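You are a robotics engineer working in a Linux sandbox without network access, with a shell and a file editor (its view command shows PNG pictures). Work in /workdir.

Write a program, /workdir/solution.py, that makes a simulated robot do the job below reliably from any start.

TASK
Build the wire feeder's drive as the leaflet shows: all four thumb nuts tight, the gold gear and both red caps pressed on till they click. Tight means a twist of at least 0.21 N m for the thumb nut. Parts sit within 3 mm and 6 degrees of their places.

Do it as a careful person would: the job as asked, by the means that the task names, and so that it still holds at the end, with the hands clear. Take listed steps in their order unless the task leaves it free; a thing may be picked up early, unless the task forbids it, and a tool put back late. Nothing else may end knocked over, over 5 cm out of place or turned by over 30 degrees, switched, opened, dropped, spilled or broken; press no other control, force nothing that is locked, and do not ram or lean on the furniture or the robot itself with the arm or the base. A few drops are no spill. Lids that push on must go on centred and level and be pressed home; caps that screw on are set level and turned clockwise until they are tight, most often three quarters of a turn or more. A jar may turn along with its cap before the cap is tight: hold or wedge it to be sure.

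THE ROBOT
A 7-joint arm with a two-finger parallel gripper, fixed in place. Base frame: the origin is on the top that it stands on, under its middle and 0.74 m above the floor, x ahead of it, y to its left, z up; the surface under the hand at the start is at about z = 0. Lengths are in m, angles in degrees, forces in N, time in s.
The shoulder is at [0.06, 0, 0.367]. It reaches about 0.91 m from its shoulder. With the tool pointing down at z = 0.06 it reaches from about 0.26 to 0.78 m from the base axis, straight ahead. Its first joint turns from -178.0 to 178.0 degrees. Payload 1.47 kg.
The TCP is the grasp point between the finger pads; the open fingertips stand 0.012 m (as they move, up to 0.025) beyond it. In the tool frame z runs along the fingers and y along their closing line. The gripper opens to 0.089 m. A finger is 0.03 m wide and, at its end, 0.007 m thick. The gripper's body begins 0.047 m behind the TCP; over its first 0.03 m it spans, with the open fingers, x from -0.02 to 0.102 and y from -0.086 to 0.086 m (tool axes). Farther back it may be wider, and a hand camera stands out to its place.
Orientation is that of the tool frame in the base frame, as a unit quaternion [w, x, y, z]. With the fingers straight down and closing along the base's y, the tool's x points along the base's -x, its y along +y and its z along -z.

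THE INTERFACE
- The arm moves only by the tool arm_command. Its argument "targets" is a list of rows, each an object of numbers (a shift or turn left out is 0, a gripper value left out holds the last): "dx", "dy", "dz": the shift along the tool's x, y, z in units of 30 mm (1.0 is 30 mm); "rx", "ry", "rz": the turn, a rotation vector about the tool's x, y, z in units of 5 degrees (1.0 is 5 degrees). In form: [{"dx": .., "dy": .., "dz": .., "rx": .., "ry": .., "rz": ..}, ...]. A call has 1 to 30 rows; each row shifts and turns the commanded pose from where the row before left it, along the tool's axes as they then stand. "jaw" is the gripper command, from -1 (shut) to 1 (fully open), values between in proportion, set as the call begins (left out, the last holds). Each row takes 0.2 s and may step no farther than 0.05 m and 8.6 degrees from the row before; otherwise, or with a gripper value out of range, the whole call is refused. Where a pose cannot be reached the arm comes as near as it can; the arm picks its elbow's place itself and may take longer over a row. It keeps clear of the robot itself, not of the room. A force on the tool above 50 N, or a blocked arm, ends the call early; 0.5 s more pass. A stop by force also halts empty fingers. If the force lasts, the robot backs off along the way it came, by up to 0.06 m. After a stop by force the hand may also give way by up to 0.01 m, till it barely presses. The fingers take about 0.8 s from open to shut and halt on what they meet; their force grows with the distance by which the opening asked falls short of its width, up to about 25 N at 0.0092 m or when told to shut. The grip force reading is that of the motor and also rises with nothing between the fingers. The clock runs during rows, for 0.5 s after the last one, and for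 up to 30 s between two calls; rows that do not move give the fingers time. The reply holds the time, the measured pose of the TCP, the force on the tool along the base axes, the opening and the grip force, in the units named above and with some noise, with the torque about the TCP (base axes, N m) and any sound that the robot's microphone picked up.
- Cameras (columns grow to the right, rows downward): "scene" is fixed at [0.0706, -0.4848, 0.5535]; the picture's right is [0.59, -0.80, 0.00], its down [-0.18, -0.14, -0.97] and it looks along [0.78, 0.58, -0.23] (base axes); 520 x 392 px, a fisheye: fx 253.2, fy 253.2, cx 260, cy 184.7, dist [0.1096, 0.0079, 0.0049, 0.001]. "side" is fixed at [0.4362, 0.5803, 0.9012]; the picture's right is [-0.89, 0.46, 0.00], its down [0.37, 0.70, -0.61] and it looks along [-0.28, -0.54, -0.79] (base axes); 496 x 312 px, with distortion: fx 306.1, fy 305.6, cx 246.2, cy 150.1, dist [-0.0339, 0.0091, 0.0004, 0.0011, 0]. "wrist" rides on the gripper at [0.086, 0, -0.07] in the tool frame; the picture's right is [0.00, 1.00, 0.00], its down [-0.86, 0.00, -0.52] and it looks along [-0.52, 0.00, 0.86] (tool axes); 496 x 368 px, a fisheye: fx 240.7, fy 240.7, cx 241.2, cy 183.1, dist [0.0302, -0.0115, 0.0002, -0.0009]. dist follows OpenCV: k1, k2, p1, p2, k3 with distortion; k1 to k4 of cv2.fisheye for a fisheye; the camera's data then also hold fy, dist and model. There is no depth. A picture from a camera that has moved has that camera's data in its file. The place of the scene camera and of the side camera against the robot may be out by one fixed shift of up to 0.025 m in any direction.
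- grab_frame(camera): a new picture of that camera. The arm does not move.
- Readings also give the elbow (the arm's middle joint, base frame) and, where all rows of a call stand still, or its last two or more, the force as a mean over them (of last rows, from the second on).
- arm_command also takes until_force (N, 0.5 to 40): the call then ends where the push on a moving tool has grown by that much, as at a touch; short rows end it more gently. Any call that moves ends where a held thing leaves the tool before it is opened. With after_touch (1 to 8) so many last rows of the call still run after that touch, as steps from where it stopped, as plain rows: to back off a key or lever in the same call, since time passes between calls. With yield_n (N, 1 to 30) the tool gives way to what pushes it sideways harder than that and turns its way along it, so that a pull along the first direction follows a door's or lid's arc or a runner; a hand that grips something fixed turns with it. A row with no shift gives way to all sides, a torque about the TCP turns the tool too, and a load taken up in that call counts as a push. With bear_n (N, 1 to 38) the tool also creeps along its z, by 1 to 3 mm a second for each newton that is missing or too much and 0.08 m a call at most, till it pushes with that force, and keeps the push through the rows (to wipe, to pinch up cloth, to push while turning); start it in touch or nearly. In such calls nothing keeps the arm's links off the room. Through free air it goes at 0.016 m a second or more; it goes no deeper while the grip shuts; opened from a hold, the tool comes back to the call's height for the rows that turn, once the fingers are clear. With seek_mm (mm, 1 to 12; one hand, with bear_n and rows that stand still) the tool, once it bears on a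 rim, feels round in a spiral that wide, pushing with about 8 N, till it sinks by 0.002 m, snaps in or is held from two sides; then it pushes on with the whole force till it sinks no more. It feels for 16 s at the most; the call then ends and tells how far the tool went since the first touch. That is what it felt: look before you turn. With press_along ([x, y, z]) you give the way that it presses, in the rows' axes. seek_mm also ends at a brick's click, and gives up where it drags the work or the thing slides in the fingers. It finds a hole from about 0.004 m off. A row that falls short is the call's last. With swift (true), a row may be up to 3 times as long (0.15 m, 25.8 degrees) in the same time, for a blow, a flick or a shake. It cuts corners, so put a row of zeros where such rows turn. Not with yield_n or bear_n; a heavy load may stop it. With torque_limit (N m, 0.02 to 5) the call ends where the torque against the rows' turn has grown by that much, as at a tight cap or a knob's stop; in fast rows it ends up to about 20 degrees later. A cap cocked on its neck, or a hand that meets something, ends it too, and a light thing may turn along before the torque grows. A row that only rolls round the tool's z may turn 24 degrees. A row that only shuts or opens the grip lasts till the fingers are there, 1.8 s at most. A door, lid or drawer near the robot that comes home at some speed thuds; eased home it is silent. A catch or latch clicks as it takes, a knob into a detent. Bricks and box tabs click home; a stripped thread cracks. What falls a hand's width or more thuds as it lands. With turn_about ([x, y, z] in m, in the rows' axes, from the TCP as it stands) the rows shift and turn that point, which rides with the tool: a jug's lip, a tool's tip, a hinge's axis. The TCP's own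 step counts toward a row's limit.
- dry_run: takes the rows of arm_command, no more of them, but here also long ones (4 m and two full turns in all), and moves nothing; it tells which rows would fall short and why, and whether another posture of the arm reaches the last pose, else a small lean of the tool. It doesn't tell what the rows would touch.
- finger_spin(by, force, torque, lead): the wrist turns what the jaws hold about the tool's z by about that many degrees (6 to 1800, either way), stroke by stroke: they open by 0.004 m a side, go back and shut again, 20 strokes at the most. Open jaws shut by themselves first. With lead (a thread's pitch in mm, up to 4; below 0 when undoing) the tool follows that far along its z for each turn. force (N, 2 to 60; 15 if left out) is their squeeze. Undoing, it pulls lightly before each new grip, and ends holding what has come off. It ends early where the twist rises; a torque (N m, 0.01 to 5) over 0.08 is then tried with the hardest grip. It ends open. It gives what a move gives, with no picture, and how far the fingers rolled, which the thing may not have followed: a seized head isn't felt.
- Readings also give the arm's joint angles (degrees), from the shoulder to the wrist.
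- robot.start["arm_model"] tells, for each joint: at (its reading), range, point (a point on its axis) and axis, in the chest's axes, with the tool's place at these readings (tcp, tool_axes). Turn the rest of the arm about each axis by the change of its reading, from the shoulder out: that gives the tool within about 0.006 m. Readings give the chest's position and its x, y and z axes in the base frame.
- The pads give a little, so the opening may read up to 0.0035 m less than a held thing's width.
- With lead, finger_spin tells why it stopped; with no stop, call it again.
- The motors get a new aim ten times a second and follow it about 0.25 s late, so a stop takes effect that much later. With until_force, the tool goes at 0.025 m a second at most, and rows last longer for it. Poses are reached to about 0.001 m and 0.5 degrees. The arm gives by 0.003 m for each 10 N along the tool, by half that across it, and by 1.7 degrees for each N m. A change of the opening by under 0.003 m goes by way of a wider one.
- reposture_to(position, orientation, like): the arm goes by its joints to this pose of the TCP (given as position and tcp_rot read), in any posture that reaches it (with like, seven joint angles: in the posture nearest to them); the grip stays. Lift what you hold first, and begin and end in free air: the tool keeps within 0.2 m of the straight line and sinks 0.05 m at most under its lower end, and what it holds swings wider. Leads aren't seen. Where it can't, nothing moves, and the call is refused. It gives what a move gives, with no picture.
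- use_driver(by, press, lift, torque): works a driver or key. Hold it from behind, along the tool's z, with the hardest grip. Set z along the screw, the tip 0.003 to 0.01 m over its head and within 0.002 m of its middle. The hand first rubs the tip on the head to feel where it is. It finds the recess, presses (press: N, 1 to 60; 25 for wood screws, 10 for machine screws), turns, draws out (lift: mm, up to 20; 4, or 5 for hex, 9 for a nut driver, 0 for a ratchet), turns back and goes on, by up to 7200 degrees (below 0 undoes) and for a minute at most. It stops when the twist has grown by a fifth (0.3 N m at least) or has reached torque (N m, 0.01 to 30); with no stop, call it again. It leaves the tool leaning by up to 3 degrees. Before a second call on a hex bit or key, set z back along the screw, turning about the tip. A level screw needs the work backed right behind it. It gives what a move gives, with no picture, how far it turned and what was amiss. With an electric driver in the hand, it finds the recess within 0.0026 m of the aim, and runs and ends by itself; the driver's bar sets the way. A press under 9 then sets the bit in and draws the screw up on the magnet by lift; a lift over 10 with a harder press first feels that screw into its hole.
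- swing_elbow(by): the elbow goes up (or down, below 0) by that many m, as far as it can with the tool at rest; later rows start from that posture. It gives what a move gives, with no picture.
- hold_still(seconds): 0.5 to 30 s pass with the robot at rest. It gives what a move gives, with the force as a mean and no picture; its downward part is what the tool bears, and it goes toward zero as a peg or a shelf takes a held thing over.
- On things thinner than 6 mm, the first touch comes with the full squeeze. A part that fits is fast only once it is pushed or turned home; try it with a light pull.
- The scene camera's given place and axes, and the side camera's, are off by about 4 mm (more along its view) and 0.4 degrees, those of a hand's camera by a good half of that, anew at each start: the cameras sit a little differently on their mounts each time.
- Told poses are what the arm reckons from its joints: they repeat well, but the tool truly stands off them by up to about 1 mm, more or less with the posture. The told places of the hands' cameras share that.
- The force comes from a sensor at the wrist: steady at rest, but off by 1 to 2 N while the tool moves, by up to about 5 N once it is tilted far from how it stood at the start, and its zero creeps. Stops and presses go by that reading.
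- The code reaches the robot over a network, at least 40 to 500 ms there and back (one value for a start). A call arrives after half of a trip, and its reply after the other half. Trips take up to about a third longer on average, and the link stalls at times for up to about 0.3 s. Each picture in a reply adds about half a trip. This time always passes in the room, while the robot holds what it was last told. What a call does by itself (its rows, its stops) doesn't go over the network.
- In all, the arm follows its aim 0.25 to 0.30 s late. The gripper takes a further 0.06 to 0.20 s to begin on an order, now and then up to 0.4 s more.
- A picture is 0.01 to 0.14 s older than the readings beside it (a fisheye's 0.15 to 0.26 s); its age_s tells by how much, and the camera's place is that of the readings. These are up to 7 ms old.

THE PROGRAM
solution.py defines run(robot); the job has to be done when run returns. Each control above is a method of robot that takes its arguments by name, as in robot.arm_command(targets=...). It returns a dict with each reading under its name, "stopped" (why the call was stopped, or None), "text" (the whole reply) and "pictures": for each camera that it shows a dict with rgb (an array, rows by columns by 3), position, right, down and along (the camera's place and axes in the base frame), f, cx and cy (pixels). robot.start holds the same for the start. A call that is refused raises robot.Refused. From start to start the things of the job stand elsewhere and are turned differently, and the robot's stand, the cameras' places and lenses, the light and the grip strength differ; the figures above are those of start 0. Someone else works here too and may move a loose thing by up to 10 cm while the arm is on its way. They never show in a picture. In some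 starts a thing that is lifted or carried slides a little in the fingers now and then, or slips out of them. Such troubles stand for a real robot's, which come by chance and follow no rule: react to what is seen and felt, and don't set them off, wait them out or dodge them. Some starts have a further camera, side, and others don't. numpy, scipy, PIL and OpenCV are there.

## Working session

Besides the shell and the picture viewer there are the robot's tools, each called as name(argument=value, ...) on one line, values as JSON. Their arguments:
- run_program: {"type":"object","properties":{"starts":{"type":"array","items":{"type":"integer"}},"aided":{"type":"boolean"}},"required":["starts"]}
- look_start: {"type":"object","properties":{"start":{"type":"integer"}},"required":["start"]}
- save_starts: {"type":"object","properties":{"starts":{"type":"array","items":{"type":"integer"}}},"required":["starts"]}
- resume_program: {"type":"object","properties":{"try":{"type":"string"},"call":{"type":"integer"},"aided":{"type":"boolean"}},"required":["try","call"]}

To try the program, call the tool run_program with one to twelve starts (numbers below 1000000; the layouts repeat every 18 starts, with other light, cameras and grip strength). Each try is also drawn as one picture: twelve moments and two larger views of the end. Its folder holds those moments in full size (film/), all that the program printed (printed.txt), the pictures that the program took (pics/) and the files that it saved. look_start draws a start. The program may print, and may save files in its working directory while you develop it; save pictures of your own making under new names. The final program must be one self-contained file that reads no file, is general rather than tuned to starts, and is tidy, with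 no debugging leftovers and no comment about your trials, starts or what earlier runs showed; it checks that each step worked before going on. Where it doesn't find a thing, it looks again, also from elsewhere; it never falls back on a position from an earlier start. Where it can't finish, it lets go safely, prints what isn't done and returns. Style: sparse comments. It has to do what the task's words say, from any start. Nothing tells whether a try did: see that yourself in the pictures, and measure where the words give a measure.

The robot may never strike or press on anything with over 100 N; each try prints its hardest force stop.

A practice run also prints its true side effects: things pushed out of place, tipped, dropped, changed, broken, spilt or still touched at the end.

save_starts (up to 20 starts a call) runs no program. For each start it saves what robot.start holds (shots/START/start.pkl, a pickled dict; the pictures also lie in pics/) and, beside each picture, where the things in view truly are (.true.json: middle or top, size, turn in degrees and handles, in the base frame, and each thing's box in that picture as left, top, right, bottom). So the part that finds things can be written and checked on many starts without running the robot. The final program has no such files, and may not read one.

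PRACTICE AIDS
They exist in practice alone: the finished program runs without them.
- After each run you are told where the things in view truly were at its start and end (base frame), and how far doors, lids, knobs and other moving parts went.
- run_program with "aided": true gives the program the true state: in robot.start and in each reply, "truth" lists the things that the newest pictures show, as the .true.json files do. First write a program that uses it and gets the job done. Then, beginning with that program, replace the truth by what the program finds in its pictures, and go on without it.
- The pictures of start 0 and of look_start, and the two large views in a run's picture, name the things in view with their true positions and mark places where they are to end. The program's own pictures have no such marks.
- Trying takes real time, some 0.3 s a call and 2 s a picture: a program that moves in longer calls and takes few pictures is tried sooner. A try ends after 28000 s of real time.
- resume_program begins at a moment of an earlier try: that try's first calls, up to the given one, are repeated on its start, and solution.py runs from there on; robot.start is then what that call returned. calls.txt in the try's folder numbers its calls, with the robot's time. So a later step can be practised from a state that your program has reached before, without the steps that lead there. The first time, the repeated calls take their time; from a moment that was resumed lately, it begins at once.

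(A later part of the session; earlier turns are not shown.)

run_program(starts=[210,211,212,213,214,215,216,217,218,219,220,221])

```text
start 210: the program ran to its end; ended at 950 s after 390 calls; force stops 0; side effects: none; picture: runs/052_start210/film.png
truly, at the start (base frame, m): inlet guide middle [0.081, 0.75, 0.02], turned -108.0 degrees; middle guide middle [0.352, 0.399, 0.02], turned 5.0 degrees; outlet guide middle [0.269, 0.057, 0.02], turned 143.0 degrees; roll gear middle [0.161, 0.498, 0.014], turned -94.0 degrees; grooved roll middle [0.116, 0.427, 0.006], turned 54.0 degrees; pressure arm middle [0.406, 0.506, 0.019], turned 4.0 degrees; pressure roll middle [0.167, 0.651, 0.006], turned 133.0 degrees; roll gear middle [0.379, -0.045, 0.014], turned -21.0 degrees; grooved roll middle [0.224, -0.13, 0.006], turned 158.0 degrees; pressure arm middle [0.446, 0.256, 0.019], turned -97.0 degrees; pressure roll middle [0.463, 0.039, 0.006], turned -121.0 degrees; drive gear middle [0.291, 0.171, 0.012], turned 169.0 degrees; roll cap middle [0.249, 0.637, 0.008], turned -9.0 degrees; thumb nut middle [0.306, 0.462, 0.009], turned -84.0 degrees; thumb nut middle [0.267, 0.56, 0.009], turned -81.0 degrees; roll cap middle [0.453, -0.076, 0.008], turned 74.0 degrees
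truly, at the end (base frame, m): inlet guide middle [0.258, 0.387, 0.058], turned -90.0 degrees; middle guide middle [0.258, 0.315, 0.058], turned 90.0 degrees; outlet guide middle [0.258, 0.243, 0.058], turned -91.0 degrees; roll gear middle [0.238, 0.349, 0.06], turned -151.0 degrees; grooved roll middle [0.237, 0.349, 0.068], turned 124.0 degrees; pressure arm middle [0.288, 0.255, 0.065], turned 111.0 degrees; pressure roll middle [0.278, 0.281, 0.068], turned 53.0 degrees; roll gear middle [0.238, 0.281, 0.06], turned 48.0 degrees; grooved roll middle [0.237, 0.281, 0.068], turned -171.0 degrees; pressure arm middle [0.288, 0.375, 0.065], turned -111.0 degrees; pressure roll middle [0.279, 0.349, 0.068], turned -105.0 degrees; drive gear middle [0.216, 0.315, 0.058], turned -81.0 degrees; roll cap middle [0.279, 0.349, 0.082], turned -8.0 degrees; thumb nut middle [0.238, 0.349, 0.083], turned 74.0 degrees; thumb nut middle [0.298, 0.399, 0.07], turned 62.0 degrees; roll cap middle [0.278, 0.281, 0.082], turned 124.0 degrees
The drive is built.

start 211: the program ran to its end; ended at 1103 s after 425 calls; force stops 0; side effects: none; picture: runs/052_start211/film.png
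truly, at the start (base frame, m): inlet guide middle [0.509, 0.018, 0.02], turned 41.0 degrees; middle guide middle [0.565, -0.036, 0.02], turned 54.0 degrees; outlet guide middle [0.217, -0.155, 0.02], turned 32.0 degrees; roll gear middle [0.648, 0.324, 0.014], turned -122.0 degrees; grooved roll middle [0.402, 0.167, 0.006], turned -124.0 degrees; pressure arm middle [0.425, 0.311, 0.019], turned 142.0 degrees; pressure roll middle [0.577, 0.056, 0.006], turned -98.0 degrees; roll gear middle [0.335, -0.222, 0.014], turned 43.0 degrees; grooved roll middle [0.015, -0.325, 0.006], turned 159.0 degrees; pressure arm middle [0.288, -0.41, 0.019], turned 135.0 degrees; pressure roll middle [0.39, -0.16, 0.006], turned 151.0 degrees; drive gear middle [0.584, 0.226, 0.012], turned 87.0 degrees; roll cap middle [0.441, -0.069, 0.008], turned 79.0 degrees; thumb nut middle [0.52, 0.131, 0.009], turned 98.0 degrees; thumb nut middle [0.497, -0.08, 0.009], turned 88.0 degrees; roll cap middle [0.274, -0.257, 0.008], turned -156.0 degrees
truly, at the end (base frame, m): inlet guide middle [0.385, 0.021, 0.058], turned -134.0 degrees; middle guide middle [0.334, -0.03, 0.058], turned -135.0 degrees; outlet guide middle [0.284, -0.081, 0.058], turned -135.0 degrees; roll gear middle [0.297, -0.04, 0.06], turned 163.0 degrees; grooved roll middle [0.344, 0.008, 0.068], turned 171.0 degrees; pressure arm middle [0.398, -0.009, 0.065], turned -157.0 degrees; pressure roll middle [0.325, -0.069, 0.068], turned -153.0 degrees; roll gear middle [0.344, 0.008, 0.06], turned 87.0 degrees; grooved roll middle [0.297, -0.04, 0.068], turned -75.0 degrees; pressure arm middle [0.313, -0.094, 0.065], turned 67.0 degrees; pressure roll middle [0.372, -0.02, 0.068], turned 179.0 degrees;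 drive gear middle [0.305, -0.001, 0.058], turned 22.0 degrees; roll cap middle [0.373, -0.02, 0.082], turned 84.0 degrees; thumb nut middle [0.422, 0.001, 0.07], turned 158.0 degrees; thumb nut middle [0.344, 0.008, 0.083], turned -171.0 degrees; roll cap middle [0.324, -0.069, 0.082], turned -122.0 degrees
Trying again: the thumb nut isn't where it was.
The drive is built.

start 212: the program ran to its end; ended at 1070 s after 417 calls; force stops 0; side effects: none; picture: runs/052_start212/film.png
truly, at the start (base frame, m): inlet guide middle [0.429, 0.0, 0.02], turned 103.0 degrees; middle guide middle [0.503, 0.024, 0.02], turned -20.0 degrees; outlet guide middle [0.205, -0.282, 0.02], turned 88.0 degrees; roll gear middle [0.381, 0.044, 0.014], turned -137.0 degrees; grooved roll middle [0.496, 0.133, 0.006], turned -153.0 degrees; pressure arm middle [0.534, 0.233, 0.019], turned 125.0 degrees; pressure roll middle [0.188, 0.143, 0.006], turned -54.0 degrees; roll gear middle [0.079, -0.358, 0.014], turned -130.0 degrees; grooved roll middle [0.257, -0.464, 0.006], turned 138.0 degrees; pressure arm middle [0.398, -0.113, 0.019], turned 105.0 degrees; pressure roll middle [-0.011, -0.291, 0.006], turned 144.0 degrees; drive gear middle [0.338, -0.301, 0.012], turned -133.0 degrees; roll cap middle [0.393, -0.241, 0.008], turned 22.0 degrees; thumb nut middle [0.472, -0.094, 0.009], turned -76.0 degrees; thumb nut middle [0.472, 0.067, 0.009], turned -54.0 degrees; roll cap middle [0.036, -0.452, 0.008], turned -21.0 degrees
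truly, at the end (base frame, m): inlet guide middle [0.314, -0.05, 0.058], turned -134.0 degrees; middle guide middle [0.264, -0.101, 0.058], turned 45.0 degrees; outlet guide middle [0.213, -0.152, 0.058], turned -135.0 degrees; roll gear middle [0.273, -0.063, 0.06], turned -163.0 degrees; grooved roll middle [0.273, -0.064, 0.068], turned -109.0 degrees; pressure arm middle [0.243, -0.165, 0.065], turned 67.0 degrees; pressure roll middle [0.253, -0.14, 0.068], turned -142.0 degrees; roll gear middle [0.226, -0.111, 0.06], turned -74.0 degrees; grooved roll middle [0.226, -0.111, 0.068], turned 163.0 degrees; pressure arm middle [0.327, -0.08, 0.065], turned -157.0 degrees; pressure roll middle [0.302, -0.092, 0.068], turned -70.0 degrees; drive gear middle [0.234, -0.072, 0.058], turned -128.0 degrees; roll cap middle [0.302, -0.091, 0.082], turned 37.0 degrees; thumb nut middle [0.274, -0.063, 0.083], turned 25.0 degrees; thumb nut middle [0.351, -0.07, 0.07], turned 100.0 degrees; roll cap middle [0.254, -0.139, 0.082], turned 24.0 degrees
The drive is built.

start 213: the program ran to its end; ended at 1047 s after 456 calls; force stops 0; side effects: none; picture: runs/052_start213/film.png
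truly, at the start (base frame, m): inlet guide middle [0.105, 0.338, 0.02], turned -89.0 degrees; middle guide middle [0.184, 0.107, 0.02], turned 39.0 degrees; outlet guide middle [0.478, 0.363, 0.02], turned -39.0 degrees; roll gear middle [0.057, 0.273, 0.014], turned -149.0 degrees; grooved roll middle [0.358, 0.105, 0.006], turned -127.0 degrees; pressure arm middle [0.161, 0.215, 0.019], turned 119.0 degrees; pressure roll middle [0.286, 0.421, 0.006], turned -87.0 degrees; roll gear middle [0.409, 0.43, 0.014], turned 35.0 degrees; grooved roll middle [0.69, 0.241, 0.006], turned 21.0 degrees; pressure arm middle [0.715, 0.414, 0.019], turned -44.0 degrees; pressure roll middle [0.645, 0.316, 0.006], turned 120.0 degrees; drive gear middle [0.211, 0.314, 0.012], turned 92.0 degrees; roll cap middle [0.234, 0.365, 0.008], turned -124.0 degrees; thumb nut middle [0.263, 0.14, 0.009], turned -173.0 degrees; thumb nut middle [0.232, 0.242, 0.009], turned 27.0 degrees; roll cap middle [0.635, 0.374, 0.008], turned 100.0 degrees
truly, at the end (base frame, m): inlet guide middle [0.313, 0.257, 0.058], turned 0.0 degrees; middle guide middle [0.385, 0.258, 0.058], turned -180.0 degrees; outlet guide middle [0.457, 0.258, 0.058], turned 0.0 degrees; roll gear middle [0.419, 0.238, 0.06], turned 160.0 degrees; grooved roll middle [0.352, 0.238, 0.068], turned -86.0 degrees; pressure arm middle [0.325, 0.288, 0.065], turned -21.0 degrees; pressure roll middle [0.352, 0.278, 0.068], turned 2.0 degrees; roll gear middle [0.351, 0.238, 0.06], turned 34.0 degrees; grooved roll middle [0.419, 0.238, 0.068], turned 121.0 degrees; pressure arm middle [0.445, 0.289, 0.065], turned -159.0 degrees; pressure roll middle [0.419, 0.279, 0.068], turned -180.0 degrees; drive gear middle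 [0.385, 0.216, 0.058], turned 61.0 degrees; roll cap middle [0.351, 0.278, 0.082], turned -135.0 degrees; thumb nut middle [0.419, 0.238, 0.083], turned -107.0 degrees; thumb nut middle [0.351, 0.238, 0.083], turned 178.0 degrees; roll cap middle [0.419, 0.279, 0.082], turned 120.0 degrees
Trying again: the pressure arm isn't where it was.
The drive is built.

start 214: the program ran to its end; ended at 1154 s after 459 calls; force stops 0; side effects: none; picture: runs/052_start214/film.png
truly, at the start (base frame, m): inlet guide middle [0.392, 0.05, 0.02], turned -146.0 degrees; middle guide middle [0.602, 0.212, 0.02], turned -110.0 degrees; outlet guide middle [0.214, -0.417, 0.02], turned 2.0 degrees; roll gear middle [0.469, 0.283, 0.014], turned -79.0 degrees; grooved roll middle [0.34, 0.221, 0.006], turned 175.0 degrees; pressure arm middle [0.263, 0.103, 0.019], turned 110.0 degrees; pressure roll middle [0.576, -0.008, 0.006], turned -66.0 degrees; roll gear middle [-0.058, -0.373, 0.014], turned -7.0 degrees; grooved roll middle [0.31, -0.288, 0.006], turned -58.0 degrees; pressure arm middle [0.197, -0.217, 0.019], turned -125.0 degrees; pressure roll middle [0.288, -0.208, 0.006], turned 135.0 degrees; drive gear middle [0.519, 0.127, 0.012], turned -60.0 degrees; roll cap middle [0.43, -0.064, 0.008], turned 12.0 degrees; thumb nut middle [0.417, 0.245, 0.009], turned 24.0 degrees; thumb nut middle [0.491, -0.014, 0.009], turned -98.0 degrees; roll cap middle [0.079, -0.228, 0.008], turned -102.0 degrees
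truly, at the end (base frame, m): inlet guide middle [0.35, -0.015, 0.058], turned -135.0 degrees; middle guide middle [0.299, -0.066, 0.058], turned -135.0 degrees; outlet guide middle [0.248, -0.117, 0.058], turned -135.0 degrees; roll gear middle [0.309, -0.028, 0.06], turned -73.0 degrees; grooved roll middle [0.262, -0.076, 0.068], turned 80.0 degrees; pressure arm middle [0.363, -0.045, 0.065], turned -157.0 degrees; pressure roll middle [0.289, -0.104, 0.068], turned -111.0 degrees; roll gear middle [0.261, -0.076, 0.06], turned 79.0 degrees; grooved roll middle [0.31, -0.028, 0.068], turned 60.0 degrees; pressure arm middle [0.278, -0.13, 0.065], turned 67.0 degrees; pressure roll middle [0.338, -0.056, 0.068], turned 171.0 degrees; drive gear middle [0.27, -0.037, 0.058], turned -85.0 degrees; roll cap middle [0.337, -0.056, 0.082], turned -4.0 degrees; thumb nut middle [0.261, -0.076, 0.083], turned 102.0 degrees; thumb nut middle [0.309, -0.028, 0.083], turned 14.0 degrees; roll cap middle [0.289, -0.104, 0.082], turned -117.0 degrees
The drive is built.

start 215: the program ran to its end; ended at 1420 s after 638 calls; force stops 0; side effects: none; picture: runs/052_start215/film.png
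truly, at the start (base frame, m): inlet guide middle [0.449, 0.186, 0.02], turned -86.0 degrees; middle guide middle [0.441, 0.139, 0.02], turned -61.0 degrees; outlet guide middle [0.405, 0.089, 0.02], turned -97.0 degrees; roll gear middle [0.086, 0.374, 0.014], turned 103.0 degrees; grooved roll middle [0.127, 0.265, 0.006], turned 128.0 degrees; pressure arm middle [0.427, 0.301, 0.019], turned -135.0 degrees; pressure roll middle [0.362, 0.168, 0.006], turned -1.0 degrees; roll gear middle [0.231, -0.13, 0.014], turned -113.0 degrees; grooved roll middle [0.302, -0.344, 0.006], turned 4.0 degrees; pressure arm middle [0.284, -0.25, 0.019], turned 25.0 degrees; pressure roll middle [0.43, -0.201, 0.006], turned 156.0 degrees; drive gear middle [0.117, 0.474, 0.012], turned 87.0 degrees; roll cap middle [0.26, 0.3, 0.008], turned -137.0 degrees; thumb nut middle [0.25, 0.491, 0.009], turned -18.0 degrees; thumb nut middle [0.105, 0.53, 0.009], turned 58.0 degrees; roll cap middle [0.413, -0.295, 0.008], turned -36.0 degrees
truly, at the end (base frame, m): inlet guide middle [0.258, 0.187, 0.058], turned -90.0 degrees; middle guide middle [0.258, 0.115, 0.058], turned -90.0 degrees; outlet guide middle [0.258, 0.043, 0.058], turned -91.0 degrees; roll gear middle [0.238, 0.081, 0.06], turned -77.0 degrees; grooved roll middle [0.238, 0.15, 0.068], turned -21.0 degrees; pressure arm middle [0.288, 0.175, 0.065], turned -112.0 degrees; pressure roll middle [0.278, 0.15, 0.068], turned 149.0 degrees; roll gear middle [0.238, 0.149, 0.06], turned -31.0 degrees; grooved roll middle [0.238, 0.082, 0.068], turned 125.0 degrees; pressure arm middle [0.288, 0.055, 0.065], turned 111.0 degrees; pressure roll middle [0.278, 0.082, 0.068], turned -133.0 degrees; drive gear middle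 [0.217, 0.115, 0.058], turned 54.0 degrees; roll cap middle [0.278, 0.149, 0.082], turned -166.0 degrees; thumb nut middle [0.238, 0.081, 0.083], turned 104.0 degrees; thumb nut middle [0.298, 0.199, 0.07], turned 51.0 degrees; roll cap middle [0.278, 0.081, 0.082], turned 25.0 degrees
Trying again: the drive gear isn't where it was.
Trying again: the roll gear slipped out of the fingers.
Trying again: the thumb nut slid in the fingers.
Trying again: the thumb nut slipped out of the fingers.
Trying again: the thumb nut slid in the fingers.
The drive is built.

start 216: the program ran to its end; ended at 1170 s after 506 calls; force stops 0; side effects: none; picture: runs/052_start216/film.png
truly, at the start (base frame, m): inlet guide middle [0.357, -0.084, 0.02], turned -138.0 degrees; middle guide middle [0.067, 0.405, 0.02], turned -7.0 degrees; outlet guide middle [0.272, -0.227, 0.02], turned -57.0 degrees; roll gear middle [0.316, 0.267, 0.014], turned 176.0 degrees; grooved roll middle [0.326, 0.182, 0.006], turned 101.0 degrees; pressure arm middle [0.397, 0.245, 0.019], turned -121.0 degrees; pressure roll middle [0.386, 0.099, 0.006], turned 180.0 degrees; roll gear middle [0.298, -0.155, 0.014], turned 121.0 degrees; grooved roll middle [0.116, -0.352, 0.006], turned 38.0 degrees; pressure arm middle [0.173, 0.183, 0.019], turned -142.0 degrees; pressure roll middle [0.28, -0.326, 0.006], turned 127.0 degrees; drive gear middle [0.23, 0.327, 0.012], turned 43.0 degrees; roll cap middle [0.246, 0.405, 0.008], turned -13.0 degrees; thumb nut middle [0.334, 0.353, 0.009], turned 176.0 degrees; thumb nut middle [0.056, 0.298, 0.009], turned 131.0 degrees; roll cap middle [0.172, -0.365, 0.008], turned -9.0 degrees
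truly, at the end (base frame, m): inlet guide middle [0.258, 0.087, 0.058], turned -90.0 degrees; middle guide middle [0.258, 0.015, 0.058], turned -90.0 degrees; outlet guide middle [0.258, -0.057, 0.058], turned -90.0 degrees; roll gear middle [0.238, -0.019, 0.06], turned 115.0 degrees; grooved roll middle [0.238, 0.048, 0.068], turned 1.0 degrees; pressure arm middle [0.288, 0.075, 0.065], turned -113.0 degrees; pressure roll middle [0.278, 0.049, 0.068], turned 165.0 degrees; roll gear middle [0.238, 0.049, 0.06], turned 169.0 degrees; grooved roll middle [0.238, -0.019, 0.068], turned 16.0 degrees; pressure arm middle [0.288, -0.044, 0.065], turned 112.0 degrees; pressure roll middle [0.278, -0.019, 0.068], turned 148.0 degrees; drive gear middle [0.217, 0.015, 0.058], turned -7.0 degrees; roll cap middle [0.278, -0.019, 0.082], turned -93.0 degrees; thumb nut middle [0.238, -0.019, 0.083], turned -150.0 degrees; thumb nut middle [0.298, 0.099, 0.07], turned 153.0 degrees; roll cap middle [0.277, 0.049, 0.082], turned 59.0 degrees
Trying again: the pressure arm slipped out of the fingers.
Trying again: the grooved roll slid in the fingers.
Trying again: the pressure roll slipped out of the fingers.
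The drive is built.

start 217: the program ran to its end; ended at 1014 s after 475 calls; force stops 0; side effects: none; picture: runs/052_start217/film.png
truly, at the start (base frame, m): inlet guide middle [0.675, 0.201, 0.02], turned 166.0 degrees; middle guide middle [0.315, 0.106, 0.02], turned -71.0 degrees; outlet guide middle [0.259, -0.256, 0.02], turned -153.0 degrees; roll gear middle [0.451, -0.009, 0.014], turned -15.0 degrees; grooved roll middle [0.53, 0.055, 0.006], turned 174.0 degrees; pressure arm middle [0.419, 0.322, 0.019], turned 172.0 degrees; pressure roll middle [0.489, 0.186, 0.006], turned 121.0 degrees; roll gear middle [0.248, -0.418, 0.014], turned 46.0 degrees; grooved roll middle [0.07, -0.323, 0.006], turned 143.0 degrees; pressure arm middle [0.245, 0.112, 0.019], turned 22.0 degrees; pressure roll middle [0.146, -0.279, 0.006], turned -11.0 degrees; drive gear middle [0.416, 0.061, 0.012], turned 121.0 degrees; roll cap middle [0.24, 0.212, 0.008], turned 47.0 degrees; thumb nut middle [0.591, 0.002, 0.009], turned -166.0 degrees; thumb nut middle [0.6, 0.163, 0.009], turned 17.0 degrees; roll cap middle [0.265, -0.317, 0.008], turned 47.0 degrees
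truly, at the end (base frame, m): inlet guide middle [0.35, -0.015, 0.058], turned -135.0 degrees; middle guide middle [0.299, -0.066, 0.058], turned -135.0 degrees; outlet guide middle [0.248, -0.117, 0.058], turned -136.0 degrees; roll gear middle [0.309, -0.028, 0.06], turned -20.0 degrees; grooved roll middle [0.309, -0.028, 0.068], turned 128.0 degrees; pressure arm middle [0.279, -0.13, 0.065], turned 67.0 degrees; pressure roll middle [0.29, -0.104, 0.068], turned 95.0 degrees; roll gear middle [0.261, -0.076, 0.06], turned 91.0 degrees; grooved roll middle [0.261, -0.076, 0.068], turned -101.0 degrees; pressure arm middle [0.363, -0.045, 0.065], turned -157.0 degrees; pressure roll middle [0.338, -0.056, 0.068], turned 55.0 degrees; drive gear middle [0.27, -0.037, 0.058], turned 107.0 degrees; roll cap middle [0.29, -0.104, 0.082], turned -28.0 degrees; thumb nut middle [0.261, -0.076, 0.083], turned 9.0 degrees; thumb nut middle [0.387, -0.035, 0.07], turned 135.0 degrees; roll cap middle [0.338, -0.056, 0.082], turned 92.0 degrees
Trying again: the fingers didn't get the thumb nut.
The drive is built.

start 218: the program ran to its end; ended at 1379 s after 564 calls; force stops 0; side effects: none; picture: runs/052_start218/film.png
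truly, at the start (base frame, m): inlet guide middle [0.622, 0.155, 0.02], turned -63.0 degrees; middle guide middle [0.515, 0.135, 0.02], turned -131.0 degrees; outlet guide middle [0.313, -0.311, 0.02], turned 11.0 degrees; roll gear middle [0.531, 0.217, 0.014], turned 86.0 degrees; grooved roll middle [0.67, 0.354, 0.006], turned -25.0 degrees; pressure arm middle [0.356, -0.142, 0.019], turned 70.0 degrees; pressure roll middle [0.278, 0.163, 0.006], turned -50.0 degrees; roll gear middle [0.291, -0.39, 0.014], turned 14.0 degrees; grooved roll middle [0.425, -0.163, 0.006], turned -130.0 degrees; pressure arm middle [0.218, -0.122, 0.019], turned -161.0 degrees; pressure roll middle [-0.044, -0.22, 0.006], turned 86.0 degrees; drive gear middle [0.642, 0.254, 0.012], turned -77.0 degrees; roll cap middle [0.555, 0.07, 0.008], turned 163.0 degrees; thumb nut middle [0.515, 0.041, 0.009], turned -24.0 degrees; thumb nut middle [0.327, 0.222, 0.009], turned 62.0 degrees; roll cap middle [0.083, -0.226, 0.008], turned 36.0 degrees
truly, at the end (base frame, m): inlet guide middle [0.421, 0.056, 0.058], turned -135.0 degrees; middle guide middle [0.37, 0.005, 0.058], turned -134.0 degrees; outlet guide middle [0.319, -0.046, 0.058], turned -135.0 degrees; roll gear middle [0.38, 0.043, 0.06], turned 77.0 degrees; grooved roll middle [0.332, -0.005, 0.068], turned -120.0 degrees; pressure arm middle [0.434, 0.026, 0.065], turned -156.0 degrees; pressure roll middle [0.409, 0.014, 0.068], turned -95.0 degrees; roll gear middle [0.332, -0.005, 0.06], turned 83.0 degrees; grooved roll middle [0.38, 0.043, 0.068], turned -106.0 degrees; pressure arm middle [0.349, -0.059, 0.065], turned 67.0 degrees; pressure roll middle [0.36, -0.034, 0.068], turned -97.0 degrees; drive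 gear middle [0.341, 0.034, 0.058], turned -92.0 degrees; roll cap middle [0.409, 0.014, 0.082], turned -162.0 degrees; thumb nut middle [0.458, 0.036, 0.07], turned -139.0 degrees; thumb nut middle [0.38, 0.043, 0.083], turned 118.0 degrees; roll cap middle [0.36, -0.033, 0.082], turned 71.0 degrees
Trying again: the fingers didn't get the roll gear.
Trying again: the thumb nut slipped out of the fingers.
Trying again: the thumb nut came off its stud.
Trying again: the thumb nut didn't go home.
Setting it down failed: the thumb nut slipped out of the fingers.
Trying again: the pressure roll slipped out of the fingers.
The drive is built.

start 219: the program ran to its end; ended at 1109 s after 470 calls; force stops 0; side effects: none; picture: runs/052_start219/film.png
truly, at the start (base frame, m): inlet guide middle [0.349, 0.18, 0.02], turned 171.0 degrees; middle guide middle [0.394, 0.078, 0.02], turned 140.0 degrees; outlet guide middle [0.45, -0.01, 0.02], turned -50.0 degrees; roll gear middle [0.315, 0.232, 0.014], turned 22.0 degrees; grooved roll middle [0.374, 0.348, 0.006], turned 123.0 degrees; pressure arm middle [0.469, 0.162, 0.019], turned 139.0 degrees; pressure roll middle [0.465, 0.411, 0.006], turned 170.0 degrees; roll gear middle [0.209, -0.296, 0.014], turned 151.0 degrees; grooved roll middle [0.076, -0.3, 0.006], turned 144.0 degrees; pressure arm middle [-0.005, -0.203, 0.019], turned 34.0 degrees; pressure roll middle [0.169, -0.196, 0.006], turned 48.0 degrees; drive gear middle [0.506, 0.067, 0.012], turned -4.0 degrees; roll cap middle [0.431, -0.046, 0.008], turned 140.0 degrees; thumb nut middle [0.487, 0.332, 0.009], turned 28.0 degrees; thumb nut middle [0.545, 0.233, 0.009], turned 99.0 degrees; roll cap middle [0.353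, -0.085, 0.008], turned -73.0 degrees
truly, at the end (base frame, m): inlet guide middle [0.314, 0.091, 0.058], turned -135.0 degrees; middle guide middle [0.264, 0.041, 0.058], turned -135.0 degrees; outlet guide middle [0.213, -0.011, 0.058], turned -136.0 degrees; roll gear middle [0.274, 0.078, 0.06], turned 7.0 degrees; grooved roll middle [0.274, 0.079, 0.068], turned 138.0 degrees; pressure arm middle [0.327, 0.061, 0.065], turned -157.0 degrees; pressure roll middle [0.253, 0.002, 0.068], turned 76.0 degrees; roll gear middle [0.225, 0.031, 0.06], turned -135.0 degrees; grooved roll middle [0.225, 0.031, 0.068], turned 180.0 degrees; pressure arm middle [0.243, -0.024, 0.065], turned 67.0 degrees; pressure roll middle [0.302, 0.05, 0.068], turned 30.0 degrees; drive gear middle [0.234, 0.07, 0.058], turned 11.0 degrees; roll cap middle [0.254, 0.002, 0.082], turned 154.0 degrees; thumb nut middle [0.233, -0.047, 0.07], turned 102.0 degrees; thumb nut middle [0.351, 0.071, 0.07], turned 129.0 degrees; roll cap middle [0.302, 0.05, 0.082], turned -118.0 degrees
The drive is built.

start 220: the program ran to its end; ended at 1084 s after 472 calls; force stops 0; side effects: none; picture: runs/052_start220/film.png
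truly, at the start (base frame, m): inlet guide middle [0.212, 0.253, 0.02], turned -104.0 degrees; middle guide middle [0.258, 0.582, 0.02], turned 152.0 degrees; outlet guide middle [0.284, -0.141, 0.02], turned -102.0 degrees; roll gear middle [0.367, 0.182, 0.014], turned 109.0 degrees; grooved roll middle [0.155, 0.465, 0.006], turned -9.0 degrees; pressure arm middle [0.135, 0.317, 0.019], turned -115.0 degrees; pressure roll middle [0.394, 0.253, 0.006], turned -100.0 degrees; roll gear middle [0.429, -0.01, 0.014], turned -133.0 degrees; grooved roll middle [0.166, -0.202, 0.006], turned -135.0 degrees; pressure arm middle [0.401, -0.101, 0.019], turned -157.0 degrees; pressure roll middle [0.408, -0.321, 0.006], turned 119.0 degrees; drive gear middle [0.083, 0.503, 0.012], turned -123.0 degrees; roll cap middle [0.34, 0.397, 0.008], turned -12.0 degrees; thumb nut middle [0.312, 0.454, 0.009], turned -132.0 degrees; thumb nut middle [0.403, 0.345, 0.009], turned -23.0 degrees; roll cap middle [0.088, -0.276, 0.008], turned 5.0 degrees
truly, at the end (base frame, m): inlet guide middle [0.258, 0.187, 0.058], turned -90.0 degrees; middle guide middle [0.258, 0.115, 0.058], turned 90.0 degrees; outlet guide middle [0.258, 0.043, 0.058], turned -91.0 degrees; roll gear middle [0.238, 0.149, 0.06], turned 119.0 degrees; grooved roll middle [0.238, 0.082, 0.068], turned -16.0 degrees; pressure arm middle [0.288, 0.175, 0.065], turned -112.0 degrees; pressure roll middle [0.278, 0.149, 0.068], turned -104.0 degrees; roll gear middle [0.238, 0.081, 0.06], turned -112.0 degrees; grooved roll middle [0.238, 0.149, 0.068], turned -135.0 degrees; pressure arm middle [0.289, 0.055, 0.065], turned 112.0 degrees; pressure roll middle [0.278, 0.081, 0.068], turned -165.0 degrees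; drive gear middle [0.217, 0.115, 0.058], turned 147.0 degrees; roll cap middle [0.278, 0.15, 0.082], turned -72.0 degrees; thumb nut middle [0.298, 0.031, 0.07], turned -141.0 degrees; thumb nut middle [0.238, 0.081, 0.083], turned 93.0 degrees; roll cap middle [0.278, 0.081, 0.082], turned 105.0 degrees
The drive is built.

start 221: the program ran to its end; ended at 1169 s after 495 calls; force stops 0; side effects: none; picture: runs/052_start221/film.png
truly, at the start (base frame, m): inlet guide middle [-0.013, 0.65, 0.02], turned 115.0 degrees; middle guide middle [0.363, 0.505, 0.02], turned -160.0 degrees; outlet guide middle [0.364, 0.31, 0.02], turned 59.0 degrees; roll gear middle [0.093, 0.458, 0.014], turned 91.0 degrees; grooved roll middle [0.205, 0.668, 0.006], turned 66.0 degrees; pressure arm middle [0.403, 0.675, 0.019], turned -1.0 degrees; pressure roll middle [0.201, 0.741, 0.006], turned -97.0 degrees; roll gear middle [0.203, 0.094, 0.014], turned 46.0 degrees; grooved roll middle [0.243, -0.029, 0.006], turned 57.0 degrees; pressure arm middle [0.237, 0.252, 0.019], turned -122.0 degrees; pressure roll middle [0.34, 0.189, 0.006], turned -84.0 degrees; drive gear middle [0.422, 0.322, 0.012], turned 48.0 degrees; roll cap middle [0.177, 0.562, 0.008], turned -8.0 degrees; thumb nut middle [0.368, 0.56, 0.009], turned -85.0 degrees; thumb nut middle [0.315, 0.756, 0.009], turned 32.0 degrees; roll cap middle [0.475, 0.138, 0.008], turned -113.0 degrees
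truly, at the end (base frame, m): inlet guide middle [0.258, 0.487, 0.058], turned -91.0 degrees; middle guide middle [0.257, 0.415, 0.058], turned -90.0 degrees; outlet guide middle [0.258, 0.343, 0.058], turned -90.0 degrees; roll gear middle [0.238, 0.449, 0.06], turned 72.0 degrees; grooved roll middle [0.237, 0.449, 0.068], turned 135.0 degrees; pressure arm middle [0.289, 0.355, 0.065], turned 112.0 degrees; pressure roll middle [0.278, 0.381, 0.068], turned -1.0 degrees; roll gear middle [0.238, 0.381, 0.06], turned 97.0 degrees; grooved roll middle [0.237, 0.381, 0.068], turned 56.0 degrees; pressure arm middle [0.288, 0.475, 0.065], turned -112.0 degrees; pressure roll middle [0.278, 0.449, 0.068], turned -75.0 degrees; drive gear middle [0.216, 0.415, 0.058], turned 78.0 degrees; roll cap middle [0.278, 0.449, 0.082], turned -18.0 degrees; thumb nut middle [0.238, 0.449, 0.083], turned 83.0 degrees; thumb nut middle [0.298, 0.499, 0.07], turned 121.0 degrees; roll cap middle [0.278, 0.381, 0.082], turned -40.0 degrees
Trying again: the pressure roll slipped out of the fingers.
Trying again: the arm fell short of its aim.
Trying again: the pressure roll slipped out of the fingers.
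Trying again: the pressure roll slid in the fingers.
The drive is built.
```

```bash
cd /workdir && ls runs | tail -15 && ls runs/052_start218* && wc -l solution.py && md5sum solution.py
```

```text
051_start2
051_start5
051_start6
052_start210
052_start211
052_start212
052_start213
052_start214
052_start215
052_start216
052_start217
052_start218
052_start219
052_start220
052_start221
calls.txt
film
film.png
pics
printed.txt
solution.py
1874 solution.py
e62c6d88485fed6d3a30db9a8385c12f  solution.py
```

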